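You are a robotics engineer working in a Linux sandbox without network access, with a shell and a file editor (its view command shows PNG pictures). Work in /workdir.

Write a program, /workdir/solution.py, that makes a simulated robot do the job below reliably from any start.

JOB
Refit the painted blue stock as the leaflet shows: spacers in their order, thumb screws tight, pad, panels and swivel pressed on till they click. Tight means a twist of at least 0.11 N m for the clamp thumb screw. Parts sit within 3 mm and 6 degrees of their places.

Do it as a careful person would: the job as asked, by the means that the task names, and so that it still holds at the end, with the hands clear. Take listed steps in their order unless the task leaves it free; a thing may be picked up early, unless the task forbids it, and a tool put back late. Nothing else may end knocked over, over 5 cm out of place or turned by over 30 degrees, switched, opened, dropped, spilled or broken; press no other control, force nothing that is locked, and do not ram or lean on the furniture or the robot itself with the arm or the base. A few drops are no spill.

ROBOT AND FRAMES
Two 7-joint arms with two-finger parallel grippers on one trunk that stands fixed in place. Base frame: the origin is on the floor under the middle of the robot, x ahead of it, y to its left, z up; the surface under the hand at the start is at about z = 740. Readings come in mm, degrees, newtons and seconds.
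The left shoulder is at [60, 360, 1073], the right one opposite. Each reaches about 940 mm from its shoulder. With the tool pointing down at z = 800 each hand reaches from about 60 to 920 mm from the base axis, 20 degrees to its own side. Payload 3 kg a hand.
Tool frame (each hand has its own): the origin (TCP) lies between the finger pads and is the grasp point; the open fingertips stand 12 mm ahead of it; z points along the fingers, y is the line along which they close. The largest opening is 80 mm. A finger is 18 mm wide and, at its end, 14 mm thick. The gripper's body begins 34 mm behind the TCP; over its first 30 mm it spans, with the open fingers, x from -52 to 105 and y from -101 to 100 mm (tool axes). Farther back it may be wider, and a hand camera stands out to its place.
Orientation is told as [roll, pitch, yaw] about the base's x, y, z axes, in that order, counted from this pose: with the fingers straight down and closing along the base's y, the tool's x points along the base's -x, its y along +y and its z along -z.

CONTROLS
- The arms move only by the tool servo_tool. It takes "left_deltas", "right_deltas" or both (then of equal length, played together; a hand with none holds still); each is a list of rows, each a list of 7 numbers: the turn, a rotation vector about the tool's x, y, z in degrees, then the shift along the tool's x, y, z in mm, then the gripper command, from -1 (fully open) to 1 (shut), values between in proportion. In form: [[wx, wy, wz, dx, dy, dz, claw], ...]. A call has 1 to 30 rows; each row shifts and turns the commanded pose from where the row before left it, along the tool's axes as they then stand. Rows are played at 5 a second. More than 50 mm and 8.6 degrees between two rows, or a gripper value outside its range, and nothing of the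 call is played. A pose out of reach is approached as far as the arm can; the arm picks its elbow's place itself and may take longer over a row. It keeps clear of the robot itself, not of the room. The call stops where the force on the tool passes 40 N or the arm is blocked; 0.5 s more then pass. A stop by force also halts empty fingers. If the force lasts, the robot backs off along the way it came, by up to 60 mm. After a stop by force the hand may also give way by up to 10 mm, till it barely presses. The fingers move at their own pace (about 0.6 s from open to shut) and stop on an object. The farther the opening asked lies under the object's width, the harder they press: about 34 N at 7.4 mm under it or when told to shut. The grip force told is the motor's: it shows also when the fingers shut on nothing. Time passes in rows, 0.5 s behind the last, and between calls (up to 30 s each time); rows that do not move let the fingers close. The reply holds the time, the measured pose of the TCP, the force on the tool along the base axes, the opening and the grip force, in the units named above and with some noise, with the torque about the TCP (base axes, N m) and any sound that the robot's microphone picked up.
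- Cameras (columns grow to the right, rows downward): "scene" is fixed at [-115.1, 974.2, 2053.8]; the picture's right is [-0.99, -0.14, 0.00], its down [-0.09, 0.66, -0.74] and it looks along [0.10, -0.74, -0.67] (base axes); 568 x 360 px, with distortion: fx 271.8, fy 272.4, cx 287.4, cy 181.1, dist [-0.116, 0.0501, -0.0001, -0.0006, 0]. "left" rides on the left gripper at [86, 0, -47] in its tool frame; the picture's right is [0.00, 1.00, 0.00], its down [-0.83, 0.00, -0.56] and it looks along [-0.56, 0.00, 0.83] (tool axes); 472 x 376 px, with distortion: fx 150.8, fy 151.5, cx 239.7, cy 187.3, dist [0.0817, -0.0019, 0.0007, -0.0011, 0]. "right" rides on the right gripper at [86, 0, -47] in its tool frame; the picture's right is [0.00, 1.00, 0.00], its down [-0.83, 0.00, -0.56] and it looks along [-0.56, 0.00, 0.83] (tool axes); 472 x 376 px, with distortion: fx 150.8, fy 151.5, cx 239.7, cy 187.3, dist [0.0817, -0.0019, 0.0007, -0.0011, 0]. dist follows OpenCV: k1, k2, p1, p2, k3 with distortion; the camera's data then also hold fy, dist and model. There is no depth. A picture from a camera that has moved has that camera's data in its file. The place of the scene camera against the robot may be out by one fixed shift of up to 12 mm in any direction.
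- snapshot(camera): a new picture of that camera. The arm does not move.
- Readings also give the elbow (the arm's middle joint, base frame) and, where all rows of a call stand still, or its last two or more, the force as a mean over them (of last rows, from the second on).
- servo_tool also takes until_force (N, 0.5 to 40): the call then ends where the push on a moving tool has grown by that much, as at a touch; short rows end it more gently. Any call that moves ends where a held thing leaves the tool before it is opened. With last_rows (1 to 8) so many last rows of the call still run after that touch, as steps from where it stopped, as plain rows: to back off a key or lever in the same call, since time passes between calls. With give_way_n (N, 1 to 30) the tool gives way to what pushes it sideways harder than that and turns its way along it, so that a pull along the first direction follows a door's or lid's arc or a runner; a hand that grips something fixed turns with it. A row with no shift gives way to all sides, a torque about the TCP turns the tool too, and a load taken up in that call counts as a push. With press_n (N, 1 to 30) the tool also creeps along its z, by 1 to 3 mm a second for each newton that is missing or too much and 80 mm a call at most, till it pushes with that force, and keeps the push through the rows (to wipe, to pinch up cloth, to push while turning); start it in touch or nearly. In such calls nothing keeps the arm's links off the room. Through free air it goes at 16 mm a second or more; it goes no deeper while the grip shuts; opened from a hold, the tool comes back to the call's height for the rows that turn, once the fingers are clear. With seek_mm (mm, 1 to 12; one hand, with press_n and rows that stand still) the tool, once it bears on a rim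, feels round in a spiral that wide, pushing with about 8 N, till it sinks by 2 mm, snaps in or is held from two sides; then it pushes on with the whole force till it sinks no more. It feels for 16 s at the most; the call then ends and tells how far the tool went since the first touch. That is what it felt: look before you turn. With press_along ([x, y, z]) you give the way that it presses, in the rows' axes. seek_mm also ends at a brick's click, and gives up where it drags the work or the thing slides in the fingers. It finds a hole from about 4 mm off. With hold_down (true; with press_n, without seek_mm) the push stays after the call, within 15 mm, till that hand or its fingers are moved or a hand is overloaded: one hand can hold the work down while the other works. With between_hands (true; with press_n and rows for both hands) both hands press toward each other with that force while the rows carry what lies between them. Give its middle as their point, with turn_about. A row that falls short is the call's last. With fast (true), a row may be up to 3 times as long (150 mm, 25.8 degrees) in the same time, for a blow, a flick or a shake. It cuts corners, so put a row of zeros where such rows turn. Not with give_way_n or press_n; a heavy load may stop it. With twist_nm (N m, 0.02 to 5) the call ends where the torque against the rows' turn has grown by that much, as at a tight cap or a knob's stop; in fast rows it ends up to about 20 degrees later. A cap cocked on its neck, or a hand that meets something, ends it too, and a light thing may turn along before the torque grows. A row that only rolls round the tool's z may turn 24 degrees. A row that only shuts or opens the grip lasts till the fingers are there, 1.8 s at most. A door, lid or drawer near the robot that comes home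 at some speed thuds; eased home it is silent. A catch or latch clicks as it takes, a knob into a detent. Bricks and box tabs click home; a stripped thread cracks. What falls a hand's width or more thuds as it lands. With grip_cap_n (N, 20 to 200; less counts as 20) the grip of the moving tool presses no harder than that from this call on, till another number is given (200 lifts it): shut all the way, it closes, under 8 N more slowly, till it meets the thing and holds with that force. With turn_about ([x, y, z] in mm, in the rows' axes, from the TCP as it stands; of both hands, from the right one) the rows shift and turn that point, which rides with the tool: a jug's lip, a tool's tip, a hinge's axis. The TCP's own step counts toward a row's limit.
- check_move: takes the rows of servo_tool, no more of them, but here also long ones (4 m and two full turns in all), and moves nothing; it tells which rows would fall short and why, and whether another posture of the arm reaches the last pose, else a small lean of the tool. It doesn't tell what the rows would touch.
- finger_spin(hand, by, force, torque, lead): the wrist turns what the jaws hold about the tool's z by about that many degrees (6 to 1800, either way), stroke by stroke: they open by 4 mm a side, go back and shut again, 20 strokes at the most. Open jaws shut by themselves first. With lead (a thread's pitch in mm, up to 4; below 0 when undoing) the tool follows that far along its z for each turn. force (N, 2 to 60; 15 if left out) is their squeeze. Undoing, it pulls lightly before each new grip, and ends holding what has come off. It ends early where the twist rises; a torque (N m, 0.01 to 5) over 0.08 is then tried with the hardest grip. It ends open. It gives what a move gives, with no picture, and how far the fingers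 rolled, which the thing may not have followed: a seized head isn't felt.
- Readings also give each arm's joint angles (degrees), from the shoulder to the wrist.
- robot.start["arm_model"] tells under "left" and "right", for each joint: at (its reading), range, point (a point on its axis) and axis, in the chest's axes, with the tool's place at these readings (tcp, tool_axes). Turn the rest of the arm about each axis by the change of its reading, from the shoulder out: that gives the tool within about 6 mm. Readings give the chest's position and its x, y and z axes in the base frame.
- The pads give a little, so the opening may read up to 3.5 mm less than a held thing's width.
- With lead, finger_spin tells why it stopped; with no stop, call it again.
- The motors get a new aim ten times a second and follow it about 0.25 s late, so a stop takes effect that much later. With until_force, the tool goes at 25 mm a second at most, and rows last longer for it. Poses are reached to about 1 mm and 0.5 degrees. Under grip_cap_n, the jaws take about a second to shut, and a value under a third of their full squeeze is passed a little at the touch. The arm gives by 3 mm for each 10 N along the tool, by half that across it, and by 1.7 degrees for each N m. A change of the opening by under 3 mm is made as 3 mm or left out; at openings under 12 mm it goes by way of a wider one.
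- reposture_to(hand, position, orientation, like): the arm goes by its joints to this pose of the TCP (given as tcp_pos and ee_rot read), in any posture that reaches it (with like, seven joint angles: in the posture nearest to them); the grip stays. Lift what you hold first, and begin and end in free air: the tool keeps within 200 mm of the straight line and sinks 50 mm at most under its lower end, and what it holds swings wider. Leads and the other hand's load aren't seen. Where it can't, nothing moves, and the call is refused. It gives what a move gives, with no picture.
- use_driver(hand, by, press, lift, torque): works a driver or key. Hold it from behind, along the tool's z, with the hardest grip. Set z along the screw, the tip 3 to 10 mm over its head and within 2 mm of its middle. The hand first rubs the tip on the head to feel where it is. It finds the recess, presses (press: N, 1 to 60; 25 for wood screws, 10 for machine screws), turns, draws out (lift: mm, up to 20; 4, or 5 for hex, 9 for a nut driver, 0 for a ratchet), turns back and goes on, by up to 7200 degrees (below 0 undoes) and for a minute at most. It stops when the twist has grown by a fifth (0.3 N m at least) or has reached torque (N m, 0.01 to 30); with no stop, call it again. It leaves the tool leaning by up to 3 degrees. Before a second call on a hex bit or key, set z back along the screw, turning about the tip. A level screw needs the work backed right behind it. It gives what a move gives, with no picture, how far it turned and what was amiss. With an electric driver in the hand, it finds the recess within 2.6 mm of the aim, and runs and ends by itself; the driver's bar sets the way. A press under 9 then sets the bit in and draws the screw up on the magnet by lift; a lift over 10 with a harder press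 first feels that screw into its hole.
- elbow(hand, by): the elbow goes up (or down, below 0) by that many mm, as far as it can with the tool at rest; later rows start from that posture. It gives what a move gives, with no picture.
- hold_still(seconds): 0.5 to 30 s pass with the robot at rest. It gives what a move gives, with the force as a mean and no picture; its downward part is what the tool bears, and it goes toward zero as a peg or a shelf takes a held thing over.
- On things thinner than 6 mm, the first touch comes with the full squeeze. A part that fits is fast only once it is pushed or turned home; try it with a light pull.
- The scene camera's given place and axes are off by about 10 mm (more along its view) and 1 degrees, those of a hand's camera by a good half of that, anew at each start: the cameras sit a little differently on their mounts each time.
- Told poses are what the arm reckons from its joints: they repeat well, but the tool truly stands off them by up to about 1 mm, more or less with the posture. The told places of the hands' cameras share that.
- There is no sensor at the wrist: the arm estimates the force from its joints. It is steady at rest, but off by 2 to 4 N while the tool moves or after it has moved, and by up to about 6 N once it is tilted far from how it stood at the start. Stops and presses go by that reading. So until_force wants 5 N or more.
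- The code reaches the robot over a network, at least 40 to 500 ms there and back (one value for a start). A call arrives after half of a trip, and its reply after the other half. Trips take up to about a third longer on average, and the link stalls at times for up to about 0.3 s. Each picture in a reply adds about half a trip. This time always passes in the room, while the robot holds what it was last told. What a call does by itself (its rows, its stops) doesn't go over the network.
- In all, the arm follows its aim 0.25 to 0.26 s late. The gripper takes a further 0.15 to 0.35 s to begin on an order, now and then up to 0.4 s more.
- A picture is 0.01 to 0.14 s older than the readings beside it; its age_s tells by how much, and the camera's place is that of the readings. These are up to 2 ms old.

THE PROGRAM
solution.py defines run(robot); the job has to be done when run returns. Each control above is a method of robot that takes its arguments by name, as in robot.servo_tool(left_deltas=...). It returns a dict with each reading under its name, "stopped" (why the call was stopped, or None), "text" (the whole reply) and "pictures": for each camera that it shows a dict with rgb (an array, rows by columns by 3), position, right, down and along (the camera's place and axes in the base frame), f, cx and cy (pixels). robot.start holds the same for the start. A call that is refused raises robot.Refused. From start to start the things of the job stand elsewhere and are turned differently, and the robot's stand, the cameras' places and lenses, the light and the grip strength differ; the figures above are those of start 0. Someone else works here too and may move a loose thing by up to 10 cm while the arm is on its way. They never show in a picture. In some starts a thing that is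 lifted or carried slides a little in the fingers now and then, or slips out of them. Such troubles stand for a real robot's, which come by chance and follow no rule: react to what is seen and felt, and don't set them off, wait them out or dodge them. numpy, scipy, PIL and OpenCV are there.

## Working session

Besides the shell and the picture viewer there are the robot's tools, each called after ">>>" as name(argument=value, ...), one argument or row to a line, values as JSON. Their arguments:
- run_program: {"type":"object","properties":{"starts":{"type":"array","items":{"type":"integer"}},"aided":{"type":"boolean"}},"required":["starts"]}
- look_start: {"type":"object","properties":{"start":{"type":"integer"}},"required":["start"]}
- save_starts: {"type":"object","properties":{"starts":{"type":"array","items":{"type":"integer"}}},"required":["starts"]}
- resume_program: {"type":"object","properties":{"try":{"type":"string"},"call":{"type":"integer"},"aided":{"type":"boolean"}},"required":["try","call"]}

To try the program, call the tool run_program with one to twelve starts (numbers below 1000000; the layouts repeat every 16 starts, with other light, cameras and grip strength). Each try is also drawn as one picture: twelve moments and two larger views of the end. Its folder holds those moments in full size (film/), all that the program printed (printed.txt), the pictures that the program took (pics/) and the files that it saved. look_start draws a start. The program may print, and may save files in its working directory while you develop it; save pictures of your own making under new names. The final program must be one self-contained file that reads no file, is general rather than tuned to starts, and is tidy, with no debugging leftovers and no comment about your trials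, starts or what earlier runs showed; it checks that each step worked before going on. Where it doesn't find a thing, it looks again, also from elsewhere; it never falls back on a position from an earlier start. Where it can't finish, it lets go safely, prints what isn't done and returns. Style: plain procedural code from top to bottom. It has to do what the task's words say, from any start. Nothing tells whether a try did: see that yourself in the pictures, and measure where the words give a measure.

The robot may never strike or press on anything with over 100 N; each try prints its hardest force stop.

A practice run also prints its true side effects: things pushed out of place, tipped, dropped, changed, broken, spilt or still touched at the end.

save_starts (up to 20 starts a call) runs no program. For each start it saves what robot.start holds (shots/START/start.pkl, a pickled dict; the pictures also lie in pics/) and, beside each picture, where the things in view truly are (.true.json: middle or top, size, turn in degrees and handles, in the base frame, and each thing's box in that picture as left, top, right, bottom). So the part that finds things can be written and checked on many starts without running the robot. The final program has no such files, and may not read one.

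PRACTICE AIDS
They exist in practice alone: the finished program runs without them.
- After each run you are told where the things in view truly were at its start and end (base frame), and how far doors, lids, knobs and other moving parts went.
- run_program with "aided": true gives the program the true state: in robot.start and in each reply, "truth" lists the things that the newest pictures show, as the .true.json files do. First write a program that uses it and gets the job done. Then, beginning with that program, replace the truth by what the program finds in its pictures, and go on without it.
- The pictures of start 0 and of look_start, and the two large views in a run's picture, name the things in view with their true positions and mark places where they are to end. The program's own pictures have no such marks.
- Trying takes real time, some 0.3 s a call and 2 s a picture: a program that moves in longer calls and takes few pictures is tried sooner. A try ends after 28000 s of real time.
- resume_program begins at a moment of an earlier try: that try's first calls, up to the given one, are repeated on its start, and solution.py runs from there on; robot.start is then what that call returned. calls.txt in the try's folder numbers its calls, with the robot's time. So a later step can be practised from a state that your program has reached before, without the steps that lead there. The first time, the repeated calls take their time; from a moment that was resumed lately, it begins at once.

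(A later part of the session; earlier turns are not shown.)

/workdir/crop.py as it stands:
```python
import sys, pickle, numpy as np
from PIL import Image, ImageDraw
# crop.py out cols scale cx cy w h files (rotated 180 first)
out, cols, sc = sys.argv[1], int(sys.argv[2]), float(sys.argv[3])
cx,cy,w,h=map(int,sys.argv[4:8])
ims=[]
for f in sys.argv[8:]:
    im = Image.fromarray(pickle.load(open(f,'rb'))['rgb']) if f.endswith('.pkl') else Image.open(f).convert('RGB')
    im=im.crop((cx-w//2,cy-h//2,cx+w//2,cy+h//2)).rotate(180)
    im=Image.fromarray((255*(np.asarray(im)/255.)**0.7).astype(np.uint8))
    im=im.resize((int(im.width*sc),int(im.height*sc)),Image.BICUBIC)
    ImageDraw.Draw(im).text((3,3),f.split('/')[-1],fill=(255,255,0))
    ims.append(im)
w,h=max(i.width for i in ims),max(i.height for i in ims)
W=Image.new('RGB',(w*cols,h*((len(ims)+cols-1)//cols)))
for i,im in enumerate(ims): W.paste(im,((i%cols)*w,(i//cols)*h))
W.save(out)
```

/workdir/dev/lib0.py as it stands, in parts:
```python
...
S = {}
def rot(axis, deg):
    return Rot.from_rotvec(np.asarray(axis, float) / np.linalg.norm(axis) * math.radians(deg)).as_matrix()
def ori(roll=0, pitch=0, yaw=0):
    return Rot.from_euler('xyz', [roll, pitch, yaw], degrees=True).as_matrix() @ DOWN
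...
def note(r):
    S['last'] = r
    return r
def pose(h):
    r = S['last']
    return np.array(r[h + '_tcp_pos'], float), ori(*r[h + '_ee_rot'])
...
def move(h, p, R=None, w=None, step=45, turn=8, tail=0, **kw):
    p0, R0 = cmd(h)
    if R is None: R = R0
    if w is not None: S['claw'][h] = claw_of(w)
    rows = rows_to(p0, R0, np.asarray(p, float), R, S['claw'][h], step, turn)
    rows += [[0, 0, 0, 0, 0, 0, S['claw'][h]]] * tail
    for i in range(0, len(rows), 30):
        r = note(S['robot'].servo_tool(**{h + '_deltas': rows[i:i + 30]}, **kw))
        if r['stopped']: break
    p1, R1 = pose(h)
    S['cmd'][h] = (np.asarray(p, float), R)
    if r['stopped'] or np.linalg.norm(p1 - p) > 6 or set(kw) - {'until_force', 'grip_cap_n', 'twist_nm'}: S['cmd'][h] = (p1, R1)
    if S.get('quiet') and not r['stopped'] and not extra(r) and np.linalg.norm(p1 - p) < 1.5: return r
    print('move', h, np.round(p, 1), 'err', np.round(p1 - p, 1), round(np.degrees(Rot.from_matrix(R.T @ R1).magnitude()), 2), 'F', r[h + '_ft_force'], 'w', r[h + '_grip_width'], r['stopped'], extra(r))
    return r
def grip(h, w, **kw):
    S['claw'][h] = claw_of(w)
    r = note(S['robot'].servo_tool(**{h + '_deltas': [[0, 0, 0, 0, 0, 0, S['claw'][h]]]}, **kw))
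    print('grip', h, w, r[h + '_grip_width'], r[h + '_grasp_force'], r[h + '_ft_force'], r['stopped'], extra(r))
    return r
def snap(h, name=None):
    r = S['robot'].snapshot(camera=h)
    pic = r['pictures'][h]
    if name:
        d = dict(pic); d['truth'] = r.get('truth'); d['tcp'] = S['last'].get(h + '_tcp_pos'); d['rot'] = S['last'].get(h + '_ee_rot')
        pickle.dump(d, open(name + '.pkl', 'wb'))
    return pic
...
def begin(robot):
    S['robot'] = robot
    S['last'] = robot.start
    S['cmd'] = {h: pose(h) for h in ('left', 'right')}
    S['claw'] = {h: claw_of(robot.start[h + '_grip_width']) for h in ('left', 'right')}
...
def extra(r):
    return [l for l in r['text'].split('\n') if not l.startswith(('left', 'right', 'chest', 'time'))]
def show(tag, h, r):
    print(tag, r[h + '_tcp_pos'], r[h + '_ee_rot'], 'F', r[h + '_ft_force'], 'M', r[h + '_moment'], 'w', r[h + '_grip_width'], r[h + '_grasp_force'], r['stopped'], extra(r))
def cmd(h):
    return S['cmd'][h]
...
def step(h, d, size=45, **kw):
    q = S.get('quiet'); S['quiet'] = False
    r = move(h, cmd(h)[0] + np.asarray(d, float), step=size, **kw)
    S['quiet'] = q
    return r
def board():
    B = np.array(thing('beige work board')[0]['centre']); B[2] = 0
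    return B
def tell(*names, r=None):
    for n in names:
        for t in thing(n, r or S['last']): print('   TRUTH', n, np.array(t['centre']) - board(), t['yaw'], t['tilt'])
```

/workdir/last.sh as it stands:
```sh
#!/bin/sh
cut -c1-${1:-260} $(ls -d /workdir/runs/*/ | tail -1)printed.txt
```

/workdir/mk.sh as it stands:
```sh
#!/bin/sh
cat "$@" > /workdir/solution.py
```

```bash
cd /workdir; ./last.sh | head -60
```

```text
grip right 0 7.6 38.3 [0.0, 0.6, 0.1] None []
move right [ 685.  -264.5  840. ] err [-0.8 -0.6 -1.3] 0.14 F [0.1, -0.8, -0.9] w 7.6 None []
move right [676.7 -76.  840. ] err [-0.3 -2.1 -0.9] 0.54 F [0.1, -4.9, -0.9] w 7.6 None []
move right [676.7 -76.  796. ] err [ 0.4 -1.3  1.2] 1.24 F [-0.9, -5.1, 1.2] w 7.6 None []
move right [676.7 -73.  796. ] err [ 1.2 -2.8  0.2] 1.61 F [-1.6, -8.7, 0.9] w 7.6 None []
OFFSET 0 0
move right [676.7 -61.  796. ] err [  1.8 -10.5  -0.7] 2.55 F [-1.0, -2.5, -1.9] w 7.6 stopped in row 6 (right hand): the force on the tool changed by as much as was asked (hand on the other arm); the commanded pose now lies on the row's line, as far along as 
   at [  48.5 -141.5  795.3]
OFFSET 1 0
move right [677.7 -61.  796. ] err [-0.5 -8.9  0.6] 0.59 F [-1.1, -0.7, -0.8] w 7.6 stopped in row 5 (right hand): the force on the tool changed by as much as was asked (hand on the other arm); the commanded pose now lies on the row's line, as far along as the
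   at [  47.2 -139.9  796.6]
OFFSET -1 0
move right [675.7 -61.  796. ] err [-0.2 -5.3 -0.6] 0.22 F [-0.3, 1.5, -1.3] w 7.6 stopped in row 6 (right hand): the force on the tool changed by as much as was asked (hand on the other arm); the commanded pose now lies on the row's line, as far along as the 
   at [  45.5 -136.3  795.4]
OFFSET 0 1
move right [676.7 -61.  797. ] err [ 0.9 -3.4 -0.6] 0.36 F [-0.5, -0.6, -1.7] w 7.6 stopped in row 7 (right hand): the force on the tool changed by as much as was asked (hand on the other arm); the commanded pose now lies on the row's line, as far along as the
   at [  47.6 -134.4  796.4]
OFFSET 0 -1
move right [676.7 -61.  795. ] err [ 0.3 -1.1  0.7] 0.32 F [0.5, -3.0, 0.1] w 7.6 None []
   at [  47.  -132.1  795.7]
OFFSET 2 0
move right [678.7 -61.  796. ] err [-0.3 -0.8 -0.3] 0.33 F [0.6, -2.9, -3.0] w 7.6 None []
   at [  48.4 -131.8  795.7]
OFFSET -2 0
move right [674.7 -61.  796. ] err [ 0.  -3.5  0.1] 0.0 F [-0.6, -1.8, -0.8] w 7.6 stopped in row 7 (right hand): the force on the tool changed by as much as was asked; the commanded pose now lies on the row's line, as far along as the tool got ["stopped in ro
   at [  44.7 -134.5  796.1]
OFFSET 0 2
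move right [676.7 -61.  798. ] err [ 0.5 -2.8 -0.8] 0.0 F [-0.3, -1.8, -0.5] w 7.6 stopped in row 7 (right hand): the force on the tool changed by as much as was asked (hand on the other arm); the commanded pose now lies on the row's line, as far along as the 
   at [  47.2 -133.8  797.2]
OFFSET 0 -2
move right [676.7 -61.  794. ] err [ 0.4 -2.2  1.6] 0.0 F [0.3, -2.3, -0.7] w 7.6 stopped in row 8 (right hand): the force on the tool changed by as much as was asked (hand on the other arm); the commanded pose now lies on the row's line, as far along as the t
   at [  47.1 -133.2  795.6]
OFFSET 3 0
move right [679.7 -61.  796. ] err [-0.4 -2.2 -0.5] 0.22 F [-2.8, -5.2, -1.2] w 7.6 None []
   at [  49.3 -133.2  795.5]
OFFSET -3 0
move right [673.7 -61.  796. ] err [ 0.4 -3.8 -0.8] 0.0 F [-0.7, 0.1, -0.5] w 7.6 stopped in row 7 (right hand): the force on the tool changed by as much as was asked; the commanded pose now lies on the row's line, as far along as the tool got ["stopped in row
   at [  44.1 -134.8  795.2]
OFFSET 0 3
move right [676.7 -61.  799. ] err [ 0.7 -3.8 -0.3] 0.1 F [-0.8, -0.1, -0.9] w 7.6 stopped in row 8 (right hand): the force on the tool changed by as much as was asked (hand on the other arm); the commanded pose now lies on the row's line, as far along as the 
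   at [  47.4 -134.8  798.7]
OFFSET 0 -3
move right [676.7 -61.  793. ] err [ 0.  -3.8 -0.1] 0.0 F [-0.7, -1.3, -0.6] w 7.6 stopped in row 7 (right hand): the force on the tool changed by as much as was asked; the commanded pose now lies on the row's line, as far along as the tool got ["stopped in ro
   at [  46.7 -134.8  792.9]
move right [676.7 -39.  796. ] err [  0.3 -20.4  -0.5] 0.44 F [0.2, 0.2, -0.8] w 7.6 stopped in row 10 (right hand): the force on the tool changed by as much as was asked (hand on the other arm); the commanded pose now lies on the row's line, as far along as t
   at [  47.  -129.4  795.5]
move right [677.  -62.9 795.5] err [0.1 0.5 0.5] 0.71 F [0.2, 0.2, 0.6] w 7.6 None []
grip right 12 12.4 0.1 [0.4, 0.1, 0.4] None []
move right [677.  -62.9 825.5] err [-0.5  0.2  0.2] 0.79 F [0.0, 0.1, 1.1] w 12.4 None []
move right [676.7 -37.  788. ] err [  0.8 -14.8   0.8] 0.71 F [-0.8, -0.8, 0.4] w 0.0 stopped in row 18 (right hand): the force on the tool changed by as much as was asked; the commanded pose now lies on the row's line, as far along as the tool got ["stopped i
   at [  47.5 -121.8  788.8]
move right [677.5 -61.8 788.8] err [-1.6  0.8  0.2] 0.1 F [0.5, 1.5, 0.0] w 0.0 None []
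move right [677.5 -61.8 838.8] err [-0.9  0.3 -0.2] 0.0 F [-0.5, 0.2, -0.1] w 0.0 None []
   TRUTH white butt spacer [ 48. -97. 784.] 0.0 90
   TRUTH grey butt spacer [  55. -229.  771.] 0.0 90
   TRUTH orange butt spacer [  55. -282.  771.] 0.0 90
   TRUTH blue butt stock [ 46.  74. 785.] -90.0 0
grip right 0 7.6 37.6 [0.1, -0.4, -0.8] None []
move right [ 685.  -159.5  840. ] err [-1.3 -0.2 -1.8] 0.33 F [0.5, 0.2, -1.6] w 7.6 None []
move right [676.7 -39.  796. ] err [ -0.3 -15.5  -0.6] 0.77 F [-0.4, 0.3, -1.3] w 7.6 stopped in row 13 (right hand): the force on the tool changed by as much as was asked (hand on the other arm); the commanded pose now lies on the row's line, as far along as 
```

```bash
cd /workdir; python3 - <<'E'
s=open('dev/lib0.py').read()
s=s.replace("if not l.startswith(('left', 'right', 'chest', 'time'))]","if not l.startswith(('left', 'right', 'chest', 'time', 'stopped in'))]")
s=s.replace("'w', r[h + '_grip_width'], r['stopped'], extra(r))\n    return r\ndef grip","'w', r[h + '_grip_width'], short(r), extra(r))\n    return r\ndef short(r):\n    return (r['stopped'] or '').split(';')[0].replace('the force on the tool changed by as much as was asked', 'TOUCH').replace('stopped in ', '')\ndef grip")
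open('dev/lib0.py','w').write(s)
E
cat > dev/e5.py <<'E'
def run(robot):
    np.set_printoptions(suppress=True)
    begin(robot); S['quiet'] = True
    B = board()
    h = 'right'
    R = rot([0,0,1], -90) @ ori(0, -15, 0)
    move('left', B + [46, 70, 950], R); move('left', B + [46, 70, 860], R)
    move(h, B + [46.7, -130, 860], ori(), w=0)
    for z in (790, 790, 796, 802, 806, 810, 812):
        move(h, B + [46.7, -122, 830]); move(h, B + [46.7, -122, z])
        step(h, [0, 20, 0], 1, until_force=6); print('   z', z, 'at', pose(h)[0] - B)
        step(h, [0, -5, 0])
    move(h, B + [46.7, -130, 860])
    for k, y in enumerate((-334.5, -229.5, -282)):
        move(h, B + [55, y, 850], ori(), w=26)
        move(h, B + [55, y, 791.5])
        grip(h, 0)
        move(h, B + [55, y, 805])
        move(h, B + [55, y, 850])
        move(h, B + [46.7, -146, 850])
        move(h, B + [46.7, -146, 805])
        if k == 0:
            for dx, dz in ((0, 0), (1, 0), (-1, 0), (0, 1), (0, -1), (2, 0), (-2, 0), (0, 2), (0, -2), (3, 0), (-3, 0), (0, 3), (0, -3)):
                move(h, B + [46.7 + dx, -143, 805 + dz], ori())
                print('OFFSET', dx, dz)
                step(h, [0, 16, 0], 2, until_force=7, tail=2)
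                print('   at', pose(h)[0] - B)
                move(h, [*(cmd(h)[0] * [1, 0, 1] + [0, B[1] - 143, 0])])
        move(h, B + [46.7, -143, 805], ori())
        step(h, [0, 34, 0], 2, until_force=7); print('   at', pose(h)[0] - B)
        step(h, [0, -1.5, 0], w=12, tail=3)
        step(h, [0, 0, 30], 5)
        snap('left', f'sp{k}b')
        tell('white butt spacer', 'grey butt spacer', 'orange butt spacer', 'blue butt stock', r=robot.snapshot(camera='right'))
        move(h, B + [46.7, -165, 835], w=0)
        move(h, B + [46.7, -165, 792])
        step(h, [0, 58, 0], 3, until_force=8); print('   at', pose(h)[0] - B)
        step(h, [0, -10, 0]); step(h, [0, 0, 50])
        tell('white butt spacer', 'grey butt spacer', 'orange butt spacer', 'blue butt stock', r=robot.snapshot(camera='right'))
E
./mk.sh dev/lib0.py dev/e5.py
```

```text
(no output)
```

>>> run_program(
  starts=[5],
  aided=true,
)

```text
start 5: the program ran to its end; ended at 172 s after 128 calls; force stops 0; side effects: none; picture: runs/009_start5/film.png
truly, at the start (base frame, mm): white butt spacer middle [685.0, -264.0, 771.0], turned 0.0 degrees; grey butt spacer middle [685.0, -159.0, 771.0], turned 0.0 degrees; orange butt spacer middle [685.0, -212.0, 771.0], turned 0.0 degrees; blue cheek rest middle [523.0, -3.0, 771.0], turned 88.0 degrees; black recoil pad middle [685.0, -318.0, 771.0], turned 0.0 degrees; clamp thumb screw middle [492.0, 499.0, 766.0], turned -131.0 degrees; clamp thumb screw middle [573.0, 384.0, 762.0], turned -104.0 degrees; carbon side panel middle [697.0, 355.0, 760.0], turned 167.0 degrees; rubber grip panel middle [795.0, 322.0, 750.0], turned -1.0 degrees; push button swivel middle [519.0, 345.0, 784.0], turned 0.0 degrees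; blue butt stock middle [676.0, 143.0, 785.0], turned -90.0 degrees; beige work board middle [630.0, 70.0, 764.0], turned -90.0 degrees; brass rod guide middle [765.0, 595.0, 767.0], turned -90.0 degrees; wooden rod handle middle [910.0, 545.0, 811.0], turned -90.0 degrees
truly, at the end (base frame, mm): white butt spacer middle [677.0, -27.0, 784.0], turned 0.0 degrees; grey butt spacer middle [677.0, -35.0, 784.0], turned 0.0 degrees; orange butt spacer middle [677.0, -43.0, 784.0], turned 0.0 degrees; blue cheek rest middle [522.0, -2.0, 771.0], turned 88.0 degrees; black recoil pad middle [685.0, -317.0, 771.0], turned 0.0 degrees; clamp thumb screw middle [491.0, 499.0, 766.0], turned -131.0 degrees; clamp thumb screw middle [573.0, 384.0, 762.0], turned -104.0 degrees; carbon side panel middle [697.0, 356.0, 760.0], turned 167.0 degrees; rubber grip panel middle [795.0, 322.0, 750.0], turned -1.0 degrees; blue butt stock middle [675.0, 145.0, 785.0], turned -90.0 degrees; beige work board middle [630.0, 71.0, 764.0], turned -90.0 degrees; stock leaflet middle [926.0, 48.0, 873.0], turned -97.0 degrees; big lens cover middle [649.0, -94.0, 396.0], turned 0.0 degrees
0  []
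move right [676.1 -58.5 843.2] err [-0.1 -0.2 -0.9] 0.14 F [-0.2, -0.1, -0.5] w 0.0  []
   TRUTH white butt spacer [ 47. -97. 784.] 0.0 90
   TRUTH grey butt spacer [  55. -228.  771.] 0.0 90
   TRUTH orange butt spacer [  55. -281.  771.] 0.0 90
   TRUTH blue butt stock [ 45.  75. 785.] -90.0 0
grip right 0 7.4 38.1 [-1.8, -0.1, 2.3] None []
move right [676.7 -39.  805. ] err [  0.7 -10.2  -0.7] 0.14 F [-0.7, -2.8, 0.3] w 7.4 row 15 (right hand): TOUCH []
   at [  47.4 -119.2  804.3]
move right [677.4 -50.7 804.3] err [-0.4 -0.6 -0.3] 0.0 F [-0.3, -4.8, 1.2] w 11.7  []
move right [677.4 -50.7 834.3] err [-0.8  0.3 -0.2] 0.0 F [-0.4, -0.7, -1.1] w 12.2  []
   TRUTH white butt spacer [ 47. -97. 784.] 0.0 90
   TRUTH grey butt spacer [  46. -119.  784.] 0.0 90
   TRUTH orange butt spacer [  55. -281.  771.] 0.0 90
   TRUTH blue butt stock [ 45.  75. 785.] -90.0 0
move right [676.7 -37.  792. ] err [ -0.7 -20.5  -0.1] 0.1 F [0.7, -1.9, -0.6] w 0.0 row 16 (right hand): TOUCH []
   at [  46.  -127.5  791.9]
move right [676.  -67.5 791.9] err [-0.6 -0.1 -0.5] 0.1 F [0.1, -0.4, 0.9] w 0.0  []
move right [676.  -67.5 841.9] err [0.4 0.1 0. ] 0.1 F [-0.2, 0.0, -0.2] w 0.0  []
   TRUTH white butt spacer [ 47. -97. 784.] 0.0 90
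   TRUTH grey butt spacer [  46. -105.  784.] 0.0 90
   TRUTH orange butt spacer [  55. -281.  771.] 0.0 90
   TRUTH blue butt stock [ 45.  75. 785.] -90.0 0
grip right 0 7.1 37.7 [0.5, -0.3, 0.8] None []
move right [676.7 -39.  805. ] err [  0.3 -18.   -0.6] 0.17 F [0.8, -2.2, -1.0] w 7.1 row 11 (right hand): TOUCH []
   at [  47.  -127.   804.4]
move right [677.  -58.5 804.4] err [-0.2 -0.7  1. ] 0.1 F [-0.4, -3.2, 0.2] w 11.7  []
move right [677.  -58.5 834.4] err [-0.3  0.7  1.3] 0.1 F [-2.0, -1.0, -1.1] w 12.2  []
   TRUTH white butt spacer [ 47. -97. 784.] 0.0 90
   TRUTH grey butt spacer [  47. -106.  784.] 0.0 90
   TRUTH orange butt spacer [  46. -127.  784.] 0.0 90
   TRUTH blue butt stock [ 45.  75. 785.] -90.0 0
move right [676.7 -37.  792. ] err [ -0.4 -27.5   1.5] 0.1 F [0.1, -1.4, 0.8] w 0.0 row 13 (right hand): TOUCH []
   at [  46.3 -134.5  793.5]
move right [676.3 -74.5 793.5] err [ 0.1  0.  -0.9] 0.1 F [-0.2, 0.9, -1.3] w 0.0  []
move right [676.3 -74.5 843.5] err [ 0.2  0.4 -1.3] 0.1 F [0.3, 0.5, -0.5] w 0.0  []
   TRUTH white butt spacer [ 47. -97. 784.] 0.0 90
   TRUTH grey butt spacer [  47. -105.  784.] 0.0 90
   TRUTH orange butt spacer [  47. -113.  784.] 0.0 90
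   TRUTH blue butt stock [ 45.  75. 785.] -90.0 0
```

```bash
cd /workdir; ./last.sh | grep -E "OFFSET|  at|TRUTH|  z|sound|click" | paste -sd' ' | sed 's/OFFSET/\nOFFSET/g; s/ z /\n z /g; s/TRUTH white/\nwhite/g; s/TRUTH//g; s/  */ /g'
```

```text
 
 z 790 at [ 46.8 -112.1 791.5] 
 z 790 at [ 46.7 -113.7 789. ] 
 z 796 at [ 46.6 -109.7 796.1] 
 z 802 at [ 46.6 -107. 801.4] 
 z 806 at [ 46.9 -107.2 806.5] 
 z 810 at [ 46.7 -107.1 809.9] 
 z 812 at [ 46.9 -107.1 811.7] 
OFFSET 0 0 at [ 47.2 -134.8 805.1] 
OFFSET 1 0 at [ 47. -126.5 805.1] 
OFFSET -1 0 at [ 45.1 -126.8 805.5] 
OFFSET 0 1 at [ 46.1 -126.3 805.8] 
OFFSET 0 -1 at [ 45.9 -126.7 805. ] 
OFFSET 2 0 at [ 48.4 -134.4 804.6] 
OFFSET -2 0 at [ 44.6 -134.7 805.3] 
OFFSET 0 2 at [ 46.8 -133.8 806.3] 
OFFSET 0 -2 at [ 46.4 -126.8 804.6] 
OFFSET 3 0 at [ 49.7 -134.7 805.5] 
OFFSET -3 0 at [ 44.2 -134.6 805.4] 
OFFSET 0 3 at [ 46.8 -134.5 808.2] 
OFFSET 0 -3 at [ 46.3 -134.5 801.7] at [ 46.8 -111.6 805.7] 
white butt spacer [ 46. -112. 784.] 0.0 90 grey butt spacer [ 55. -228. 771.] 0.0 90 orange butt spacer [ 55. -281. 771.] 0.0 90 blue butt stock [ 45. 74. 785.] -90.0 0 at [ 46.1 -118.5 793.2] 
white butt spacer [ 47. -97. 784.] 0.0 90 grey butt spacer [ 55. -228. 771.] 0.0 90 orange butt spacer [ 55. -281. 771.] 0.0 90 blue butt stock [ 45. 75. 785.] -90.0 0 at [ 47.4 -119.2 804.3] 
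white butt spacer [ 47. -97. 784.] 0.0 90 grey butt spacer [ 46. -119. 784.] 0.0 90 orange butt spacer [ 55. -281. 771.] 0.0 90 blue butt stock [ 45. 75. 785.] -90.0 0 at [ 46. -127.5 791.9] 
white butt spacer [ 47. -97. 784.] 0.0 90 grey butt spacer [ 46. -105. 784.] 0.0 90 orange butt spacer [ 55. -281. 771.] 0.0 90 blue butt stock [ 45. 75. 785.] -90.0 0 at [ 47. -127. 804.4] 
white butt spacer [ 47. -97. 784.] 0.0 90 grey butt spacer [ 47. -106. 784.] 0.0 90 orange butt spacer [ 46. -127. 784.] 0.0 90 blue butt stock [ 45. 75. 785.] -90.0 0 at [ 46.3 -134.5 793.5] 
white butt spacer [ 47. -97. 784.] 0.0 90 grey butt spacer [ 47. -105. 784.] 0.0 90 orange butt spacer [ 47. -113. 784.] 0.0 90 blue butt stock [ 45. 75. 785.] -90.0 0
```

```bash
cd /workdir; cat > dev/e6.py <<'E'
def run(robot):
    np.set_printoptions(suppress=True)
    begin(robot); S['quiet'] = True
    h = 'right'
    PHI = 10
    pad = np.array([685, -317.3, 771.5])
    move(h, pad + [0, 0, 80], ori(), w=42)
    snap('right', 'pad0')
    G = 22.0
    move(h, pad + [0, 0, G])
    grip(h, 0)
    move(h, pad + [0, 0, 90])
    show('hold', h, note(robot.hold_still(seconds=1)))
    Rx = rot([1, 0, 0], PHI)
    off = Rx @ np.array([0, -13, G])
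    mouth = np.array([676.0, -70, 784.8])
    move(h, mouth + off + [0, 0, 60], Rx @ ori())
    snap('left', 'pad1')
    move(h, mouth + off)
    snap('left', 'pad2'); snap('right', 'pad2r')
    step(h, [0, 20, 0], 1, until_force=8); print('mouth at', pose(h)[0] - off)
    snap('left', 'pad3'); snap('right', 'pad3r')
    tell('black recoil pad', 'orange butt spacer', r=robot.snapshot(camera='right'))
    step(h, [0, -1.0, 0], w=29.5, tail=3)
    tell('black recoil pad', r=robot.snapshot(camera='right'))
    step(h, Rx @ [0, 0, 25], 4)
    tell('black recoil pad', r=robot.snapshot(camera='right'))
    snap('left', 'pad4')
    move(h, [676, -125, 835], ori(), w=0)
    move(h, [676, -125, 790])
    tell('black recoil pad', r=robot.snapshot(camera='right'))
    step(h, [0, 45, 0], 2, until_force=8); print('at', pose(h)[0])
    tell('black recoil pad', 'blue butt stock', 'beige work board', r=robot.snapshot(camera='right'))
    for i in range(8):
        step(h, [0, 1, 0], 1, tail=2); print('at', pose(h)[0])
    tell('black recoil pad', 'blue butt stock', 'beige work board', r=robot.snapshot(camera='right'))
    step(h, [0, -15, 0]); step(h, [0, 0, 60])
    snap('left', 'pad5')
E
./mk.sh dev/lib0.py dev/e6.py
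```

```text
(no output)
```

>>> resume_program(
  try="009_start5",
  call=128,
  aided=true,
)

```text
start 5: the program ran to its end; ended at 209 s after 37 calls; force stops 0; side effects: none; picture: runs/010_start5/film.png
truly, at the start (base frame, mm): white butt spacer middle [685.0, -264.0, 771.0], turned 0.0 degrees; grey butt spacer middle [685.0, -159.0, 771.0], turned 0.0 degrees; orange butt spacer middle [685.0, -212.0, 771.0], turned 0.0 degrees; blue cheek rest middle [523.0, -3.0, 771.0], turned 88.0 degrees; black recoil pad middle [685.0, -318.0, 771.0], turned 0.0 degrees; clamp thumb screw middle [492.0, 499.0, 766.0], turned -131.0 degrees; clamp thumb screw middle [573.0, 384.0, 762.0], turned -104.0 degrees; carbon side panel middle [697.0, 355.0, 760.0], turned 167.0 degrees; rubber grip panel middle [795.0, 322.0, 750.0], turned -1.0 degrees; push button swivel middle [519.0, 345.0, 784.0], turned 0.0 degrees; blue butt stock middle [676.0, 143.0, 785.0], turned -90.0 degrees; beige work board middle [630.0, 70.0, 764.0], turned -90.0 degrees; brass rod guide middle [765.0, 595.0, 767.0], turned -90.0 degrees; wooden rod handle middle [910.0, 545.0, 811.0], turned -90.0 degrees
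truly, at the end (base frame, mm): white butt spacer middle [677.0, -26.0, 784.0], turned 0.0 degrees; grey butt spacer middle [677.0, -35.0, 784.0], turned 0.0 degrees; orange butt spacer middle [677.0, -43.0, 784.0], turned 0.0 degrees; blue cheek rest middle [523.0, -2.0, 771.0], turned 88.0 degrees; black recoil pad middle [677.0, -72.0, 772.0], turned 0.0 degrees; clamp thumb screw middle [491.0, 500.0, 766.0], turned -131.0 degrees; clamp thumb screw middle [573.0, 385.0, 762.0], turned -104.0 degrees; carbon side panel middle [697.0, 356.0, 760.0], turned 167.0 degrees; rubber grip panel middle [795.0, 322.0, 750.0], turned -1.0 degrees; blue butt stock middle [675.0, 145.0, 785.0], turned -90.0 degrees; beige work board middle [630.0, 71.0, 764.0], turned -90.0 degrees; stock leaflet middle [926.0, 48.0, 873.0], turned -97.0 degrees
grip right 0 24.4 38.3 [-2.0, 0.6, 1.3] None []
hold [684.3, -317.4, 861.1] [0.2, 0.1, 0.0] F [0.0, -0.4, -2.2] M [0.08, -0.15, -0.01] w 24.4 37.5 None []
move right [676.  -66.6 804.2] err [ 0.2 -9.4  0.4] 0.32 F [-1.0, -2.5, -1.6] w 25.5 row 17 (right hand): TOUCH []
mouth at [676.2        -59.3772393  785.19165574]
   TRUTH black recoil pad [  47. -142.  782.] 0.0 100
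   TRUTH orange butt spacer [  47. -114.  784.] 0.0 90
move right [676.2 -77.  804.6] err [ 0.4 -0.4 -0.5] 0.1 F [0.5, -3.2, -0.1] w 29.2  []
   TRUTH black recoil pad [  47. -143.  773.] 0.0 96
move right [676.2 -81.3 829.2] err [-0.2  0.7 -0.4] 0.1 F [-0.5, -0.9, 0.2] w 29.4  []
   TRUTH black recoil pad [  47. -143.  773.] 0.0 95
   TRUTH black recoil pad [  47. -143.  773.] 0.0 95
move right [676. -80. 790.] err [  0.4 -19.2   0.6] 0.24 F [0.5, -2.5, -1.3] w 0.0 row 16 (right hand): TOUCH []
at [676.4 -99.2 790.6]
   TRUTH black recoil pad [  47. -144.  772.] 0.0 90
   TRUTH blue butt stock [ 45.  74. 785.] -90.0 0
   TRUTH beige work board [  0.   0. 764.] -90.0 0
move right [676.4 -98.2 790.6] err [ 0.  -0.9  0. ] 0.1 F [0.0, -3.8, 0.9] w 0.0  []
at [676.4 -99.1 790.6]
move right [676.4 -97.2 790.6] err [-0.1 -1.9  0. ] 0.14 F [1.1, -4.7, -0.6] w 0.0  []
at [676.3 -99.1 790.6]
move right [676.4 -96.2 790.6] err [-0.1 -2.7  0. ] 0.22 F [0.5, -6.6, 1.1] w 0.0  []
at [676.3 -98.9 790.6]
move right [676.4 -95.2 790.6] err [ 0.  -3.5  0. ] 0.22 F [-2.1, -9.3, 2.3] w 0.0  []
at [676.4 -98.7 790.6]
move right [676.4 -94.2 790.6] err [ 0.  -4.4  0. ] 0.28 F [-1.9, -11.1, 2.4] w 0.0  []
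at [676.4 -98.6 790.6]
move right [676.4 -93.2 790.6] err [ 0.  -5.3  0. ] 0.36 F [-1.5, -12.6, 2.4] w 0.0  []
at [676.4 -98.5 790.6]
move right [676.4 -92.2 790.6] err [ 0.  -6.3  0. ] 0.36 F [-1.5, -12.7, 2.6] w 0.0  []
at [676.4 -98.5 790.6]
move right [676.4 -97.5 790.6] err [ 0.1 -0.8  0. ] 0.17 F [-4.1, -15.1, 3.5] w 0.0  []
at [676.5 -98.3 790.6]
   TRUTH black recoil pad [  47. -143.  771.] 0.0 90
   TRUTH blue butt stock [ 45.  74. 785.] -90.0 0
   TRUTH beige work board [  0.   0. 764.] -90.0 0
move right [ 676.4 -112.5  790.6] err [-1.3  7.2 -0.7] 0.36 F [-0.4, 0.8, -1.1] w 0.0  []
move right [ 675.1 -105.3  849.9] err [ 0.5 -0.8 -0.4] 0.1 F [0.2, 0.1, -0.5] w 0.0  []
```

```bash
cd /workdir; ./last.sh | head -20; R=$(ls -d runs/*/ | tail -1); python3 crop.py v/a.png 3 3 238 215 200 150 $R/pad{1,3,4,2r,3r,5}.pkl
```

```text
grip right 0 24.4 38.3 [-2.0, 0.6, 1.3] None []
hold [684.3, -317.4, 861.1] [0.2, 0.1, 0.0] F [0.0, -0.4, -2.2] M [0.08, -0.15, -0.01] w 24.4 37.5 None []
move right [676.  -66.6 804.2] err [ 0.2 -9.4  0.4] 0.32 F [-1.0, -2.5, -1.6] w 25.5 row 17 (right hand): TOUCH []
mouth at [676.2        -59.3772393  785.19165574]
   TRUTH black recoil pad [  47. -142.  782.] 0.0 100
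   TRUTH orange butt spacer [  47. -114.  784.] 0.0 90
move right [676.2 -77.  804.6] err [ 0.4 -0.4 -0.5] 0.1 F [0.5, -3.2, -0.1] w 29.2  []
   TRUTH black recoil pad [  47. -143.  773.] 0.0 96
move right [676.2 -81.3 829.2] err [-0.2  0.7 -0.4] 0.1 F [-0.5, -0.9, 0.2] w 29.4  []
   TRUTH black recoil pad [  47. -143.  773.] 0.0 95
   TRUTH black recoil pad [  47. -143.  773.] 0.0 95
move right [676. -80. 790.] err [  0.4 -19.2   0.6] 0.24 F [0.5, -2.5, -1.3] w 0.0 row 16 (right hand): TOUCH []
at [676.4 -99.2 790.6]
   TRUTH black recoil pad [  47. -144.  772.] 0.0 90
   TRUTH blue butt stock [ 45.  74. 785.] -90.0 0
   TRUTH beige work board [  0.   0. 764.] -90.0 0
move right [676.4 -98.2 790.6] err [ 0.  -0.9  0. ] 0.1 F [0.0, -3.8, 0.9] w 0.0  []
at [676.4 -99.1 790.6]
move right [676.4 -97.2 790.6] err [-0.1 -1.9  0. ] 0.14 F [1.1, -4.7, -0.6] w 0.0  []
at [676.3 -99.1 790.6]
```

View /workdir/v/a.png

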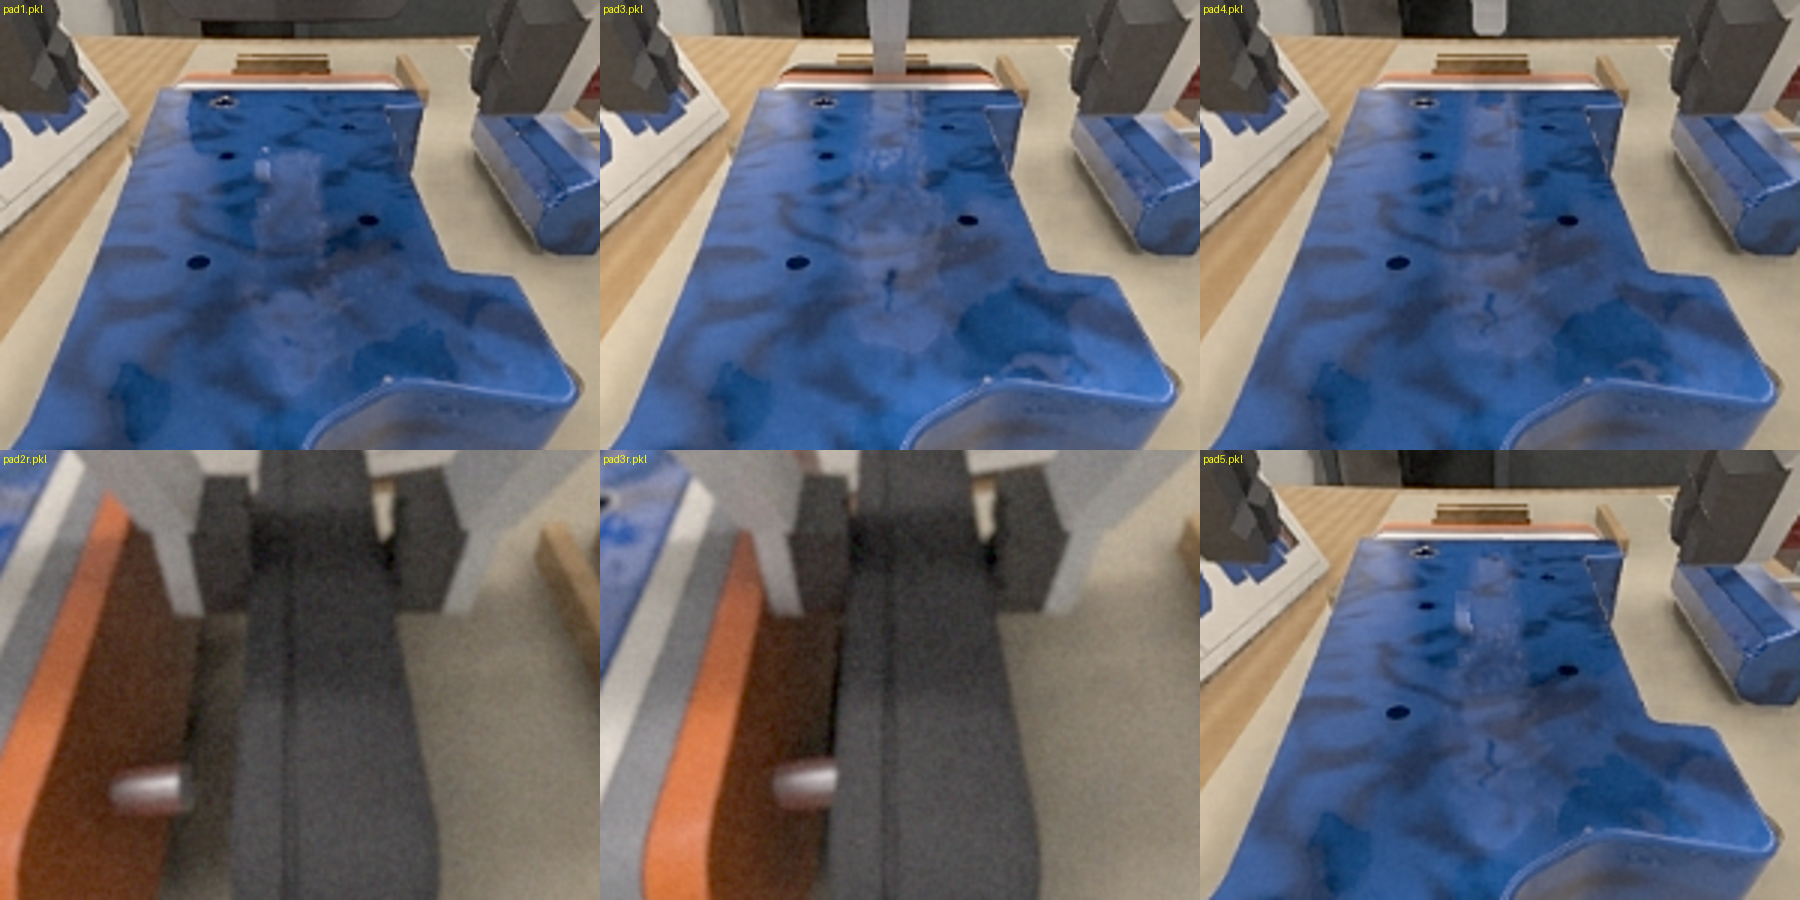

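```bash
cd /workdir; sed -i "s/ or np.linalg.norm(p1 - p) > 6 or set(kw)/ or set(kw)/" dev/lib0.py; cat > dev/e6.py <<'E'
def run(robot):
    np.set_printoptions(suppress=True)
    begin(robot); S['quiet'] = True
    h = 'right'
    move(h, [600, -120, 850], ori(), w=0); move(h, [600, -120, 770])
    step(h, [0, 0, -15], 1, until_force=5); print('tip', pose(h)[0])
    for i in range(3): step(h, [0, 0, -1], 1, tail=2); print('tip', pose(h)[0])
    step(h, [0, 0, 80])
    PHI, O, TIP = 30, 3.5, 9.5
    pad = np.array([685, -317.3, 771.5])
    R = rot([1, 0, 0], PHI) @ ori()
    w = (26 + O * math.sin(math.radians(PHI))) / math.cos(math.radians(PHI))
    off = np.array([0, 13, 19.5]) + (O - TIP) * R[:, 2] - w / 2 * R[:, 1]
    move(h, pad + off + [0, 0, 70], R, w=44)
    move(h, pad + off - 20 * R[:, 2])
    move(h, pad + off, step=5)
    snap('right', 'pad0')
    grip(h, 0, grip_cap_n=20); grip(h, 0)
    snap('right', 'pad1')
    step(h, [0, 0, 20], 4)
    tell('black recoil pad', r=robot.snapshot(camera='right'))
    step(h, [0, 0, 40], 10)
    show('hold', h, note(robot.hold_still(seconds=5)))
    tell('black recoil pad', r=robot.snapshot(camera='right'))
    c = np.array([676.0, -83, 784.8])
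    move(h, c + off + [0, 0, 47])
    move(h, c + off)
    snap('right', 'pad2')
    tell('black recoil pad', r=robot.snapshot(camera='right'))
    step(h, [0, 25, 0], 1, until_force=7); print('mouth at', pose(h)[0] - off + [0, 13, 0])
    snap('right', 'pad3')
    tell('black recoil pad', 'orange butt spacer', r=robot.snapshot(camera='right'))
    step(h, [0, 0, 0], w=38, tail=3)
    tell('black recoil pad', r=robot.snapshot(camera='right'))
    snap('right', 'pad4')
    step(h, -25 * R[:, 2], 4)
    tell('black recoil pad', r=robot.snapshot(camera='right'))
    move(h, [676, -125, 835], ori(), w=0)
    move(h, [676, -125, 790])
    tell('black recoil pad', r=robot.snapshot(camera='right'))
    step(h, [0, 45, 0], 2, until_force=8); print('at', pose(h)[0])
    tell('black recoil pad', 'blue butt stock', 'beige work board', r=robot.snapshot(camera='right'))
    for i in range(8):
        step(h, [0, 2, 0], 1, tail=2); print('at', pose(h)[0])
    tell('black recoil pad', 'blue butt stock', 'beige work board', r=robot.snapshot(camera='right'))
    step(h, [0, -25, 0]); step(h, [0, 0, 60])
    snap('right', 'pad5')
E
./mk.sh dev/lib0.py dev/e6.py
```

```text
(no output)
```

>>> resume_program(
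  try="009_start5",
  call=128,
  aided=true,
)

```text
start 5: the program ran to its end; ended at 228 s after 48 calls; force stops 0; side effects: none; picture: runs/011_start5/film.png
truly, at the start (base frame, mm): white butt spacer middle [685.0, -264.0, 771.0], turned 0.0 degrees; grey butt spacer middle [685.0, -159.0, 771.0], turned 0.0 degrees; orange butt spacer middle [685.0, -212.0, 771.0], turned 0.0 degrees; blue cheek rest middle [523.0, -3.0, 771.0], turned 88.0 degrees; black recoil pad middle [685.0, -318.0, 771.0], turned 0.0 degrees; clamp thumb screw middle [492.0, 499.0, 766.0], turned -131.0 degrees; clamp thumb screw middle [573.0, 384.0, 762.0], turned -104.0 degrees; carbon side panel middle [697.0, 355.0, 760.0], turned 167.0 degrees; rubber grip panel middle [795.0, 322.0, 750.0], turned -1.0 degrees; push button swivel middle [519.0, 345.0, 784.0], turned 0.0 degrees; blue butt stock middle [676.0, 143.0, 785.0], turned -90.0 degrees; beige work board middle [630.0, 70.0, 764.0], turned -90.0 degrees; brass rod guide middle [765.0, 595.0, 767.0], turned -90.0 degrees; wooden rod handle middle [910.0, 545.0, 811.0], turned -90.0 degrees
truly, at the end (base frame, mm): white butt spacer middle [678.0, -19.0, 784.0], turned 0.0 degrees; grey butt spacer middle [678.0, -27.0, 784.0], turned 0.0 degrees; orange butt spacer middle [678.0, -35.0, 784.0], turned 0.0 degrees; blue cheek rest middle [523.0, 5.0, 771.0], turned 89.0 degrees; black recoil pad middle [677.0, -65.0, 772.0], turned 0.0 degrees; clamp thumb screw middle [491.0, 506.0, 766.0], turned -131.0 degrees; clamp thumb screw middle [573.0, 391.0, 762.0], turned -102.0 degrees; carbon side panel middle [697.0, 363.0, 760.0], turned 167.0 degrees; rubber grip panel middle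 [795.0, 322.0, 750.0], turned -1.0 degrees; blue butt stock middle [675.0, 153.0, 785.0], turned -90.0 degrees; beige work board middle [631.0, 79.0, 764.0], turned -90.0 degrees; stock leaflet middle [926.0, 48.0, 873.0], turned -97.0 degrees
ve right [ 685.  -321.2  848.2] err [-2.3  0.4  1.7] 0.9 F [0.9, -1.1, -1.0] w 26.9  []
hold [682.9, -320.9, 849.7] [29.4, 0.3, -0.6] F [1.0, -0.9, -0.8] M [0.1, -0.11, -0.13] w 26.9 16.9 None []
   TRUTH black recoil pad [  55. -383.  828.] -1.0 104
   TRUTH black recoil pad [  47. -150.  780.] 0.0 104
move right [676.  -61.9 801.5] err [  0.5 -17.8  -0.1] 0.54 F [-0.7, -2.0, 0.0] w 27.6 row 12 (right hand): TOUCH []
mouth at [676.5        -62.825      784.71458256]
   TRUTH black recoil pad [  48. -142.  780.] 0.0 105
   TRUTH orange butt spacer [  47. -114.  784.] 0.0 90
move right [676.5 -79.7 801.4] err [0. 0. 0.] 0.0 F [-0.5, -0.9, 0.6] w 37.5  []
   TRUTH black recoil pad [  47. -142.  774.] 0.0 107
move right [676.5 -92.2 823.1] err [-0.2  0.   0.3] 0.0 F [-0.9, -0.5, -0.4] w 37.5  []
   TRUTH black recoil pad [  47. -142.  774.] 0.0 107
move right [ 676 -125  790] err [0.3 0.9 2. ] 0.28 F [-0.1, -1.2, 1.2] w 0.0  []
   TRUTH black recoil pad [  47. -142.  774.] 0.0 107
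move right [676. -80. 790.] err [  0.  -20.    1.6] 0.32 F [-0.8, -3.0, 2.0] w 0.0 row 17 (right hand): TOUCH []
at [ 676.  -100.   791.6]
   TRUTH black recoil pad [  47. -143.  773.] 0.0 96
   TRUTH blue butt stock [ 45.  74. 785.] -90.0 0
   TRUTH beige work board [  0.   0. 764.] -90.0 0
move right [676.  -98.  791.6] err [ 0.2 -1.2 -0.3] 0.0 F [-0.4, -4.8, 2.2] w 0.0  []
at [676.2 -99.2 791.3]
move right [676.  -96.  791.6] err [ 0.  -2.3 -0.2] 0.1 F [-2.2, -8.2, 2.4] w 0.0  []
at [676.  -98.3 791.4]
move right [676.  -94.  791.6] err [ 0.2 -3.8 -0.3] 0.1 F [-1.8, -10.4, 2.6] w 0.0  []
at [676.2 -97.8 791.3]
move right [676.  -92.  791.6] err [ 0.3 -5.6 -0.3] 0.22 F [-1.2, -12.5, 2.7] w 0.0  []
at [676.3 -97.6 791.3]
move right [676.  -90.  791.6] err [ 1.  -7.1 -0.6] 0.42 F [-2.7, -16.1, 3.3] w 0.0  []
at [677.  -97.1 791. ]
move right [676.  -88.  791.6] err [ 1.2 -6.6 -0.5] 0.5 F [-1.0, -16.0, 4.2] w 0.0  []
at [677.2 -94.6 791.1]
move right [676.  -86.  791.6] err [ 1.2 -8.4 -0.5] 0.5 F [-1.1, -17.8, 4.3] w 0.0  []
at [677.2 -94.4 791.1]
move right [676.  -84.  791.6] err [ 1.4 -6.7 -0.8] 0.5 F [-0.2, -14.1, 3.0] w 0.0  []
at [677.4 -90.7 790.8]
   TRUTH black recoil pad [  48. -135.  772.] 0.0 93
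   TRUTH blue butt stock [ 46.  82. 785.] -90.0 0
   TRUTH beige work board [  1.   8. 764.] -90.0 0
move right [ 676.  -109.   791.6] err [-0.7  0.4 -0.9] 0.14 F [-1.6, 0.1, -0.6] w 0.0  []
move right [ 676.  -109.   851.6] err [-1.3  0.1 -1.8] 0.14 F [0.9, -0.3, -0.7] w 0.0  []
```

```bash
cd /workdir; ./last.sh | head -32; R=$(ls -d runs/*/ | tail -1); python3 crop.py v/a.png 3 3 238 215 200 150 $R/pad{0,1,2,3,4,5}.pkl
```

```text
move right [ 600. -120.  755.] err [0.6 0.2 9.9] 0.62 F [0.6, -0.7, -0.6] w 0.0 row 9 (right hand): TOUCH []
tip [ 600.6 -119.8  764.9]
move right [ 600.6 -119.8  763.9] err [-0.5  0.   0.8] 0.52 F [0.1, -0.7, 1.9] w 0.0  []
tip [ 600.1 -119.8  764.7]
move right [ 600.6 -119.8  762.9] err [-0.4  0.1  1.5] 0.4 F [-0.2, -0.8, 3.9] w 0.0  []
tip [ 600.2 -119.7  764.4]
move right [ 600.6 -119.8  761.9] err [-0.4  0.1  2.5] 0.4 F [-0.8, -1.1, 4.9] w 0.0  []
tip [ 600.2 -119.7  764.4]
move right [ 600.6 -119.8  841.9] err [-0.9  0.7  0.2] 0.81 F [1.4, 1.0, 0.8] w 0.0  []
move right [ 685.  -321.2  858.2] err [-1.7  1.2  1.3] 0.78 F [-0.6, -1.7, -1.7] w 43.7  []
move right [ 685.  -331.2  805.5] err [-2.4 -0.3  1.6] 0.75 F [-1.0, -1.1, -1.2] w 43.7  []
move right [ 685.  -321.2  788.2] err [-1.7 -0.   1.9] 0.75 F [-1.5, -1.8, -0.1] w 43.7  []
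grip right 0 29.9 17.8 [-0.3, -3.0, 1.1] None []
grip right 0 29.9 18.1 [0.3, -3.4, 1.2] None []
move right [ 685.  -321.2  808.2] err [-1.8 -0.3  1.4] 0.9 F [-2.0, -1.3, -2.3] w 26.9  []
   TRUTH black recoil pad [  55. -384.  788.] -1.0 104
move right [ 685.  -321.2  848.2] err [-2.3  0.4  1.7] 0.9 F [0.9, -1.1, -1.0] w 26.9  []
hold [682.9, -320.9, 849.7] [29.4, 0.3, -0.6] F [1.0, -0.9, -0.8] M [0.1, -0.11, -0.13] w 26.9 16.9 None []
   TRUTH black recoil pad [  55. -383.  828.] -1.0 104
   TRUTH black recoil pad [  47. -150.  780.] 0.0 104
move right [676.  -61.9 801.5] err [  0.5 -17.8  -0.1] 0.54 F [-0.7, -2.0, 0.0] w 27.6 row 12 (right hand): TOUCH []
mouth at [676.5        -62.825      784.71458256]
   TRUTH black recoil pad [  48. -142.  780.] 0.0 105
   TRUTH orange butt spacer [  47. -114.  784.] 0.0 90
move right [676.5 -79.7 801.4] err [0. 0. 0.] 0.0 F [-0.5, -0.9, 0.6] w 37.5  []
   TRUTH black recoil pad [  47. -142.  774.] 0.0 107
move right [676.5 -92.2 823.1] err [-0.2  0.   0.3] 0.0 F [-0.9, -0.5, -0.4] w 37.5  []
   TRUTH black recoil pad [  47. -142.  774.] 0.0 107
move right [ 676 -125  790] err [0.3 0.9 2. ] 0.28 F [-0.1, -1.2, 1.2] w 0.0  []
   TRUTH black recoil pad [  47. -142.  774.] 0.0 107
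move right [676. -80. 790.] err [  0.  -20.    1.6] 0.32 F [-0.8, -3.0, 2.0] w 0.0 row 17 (right hand): TOUCH []
at [ 676.  -100.   791.6]
```

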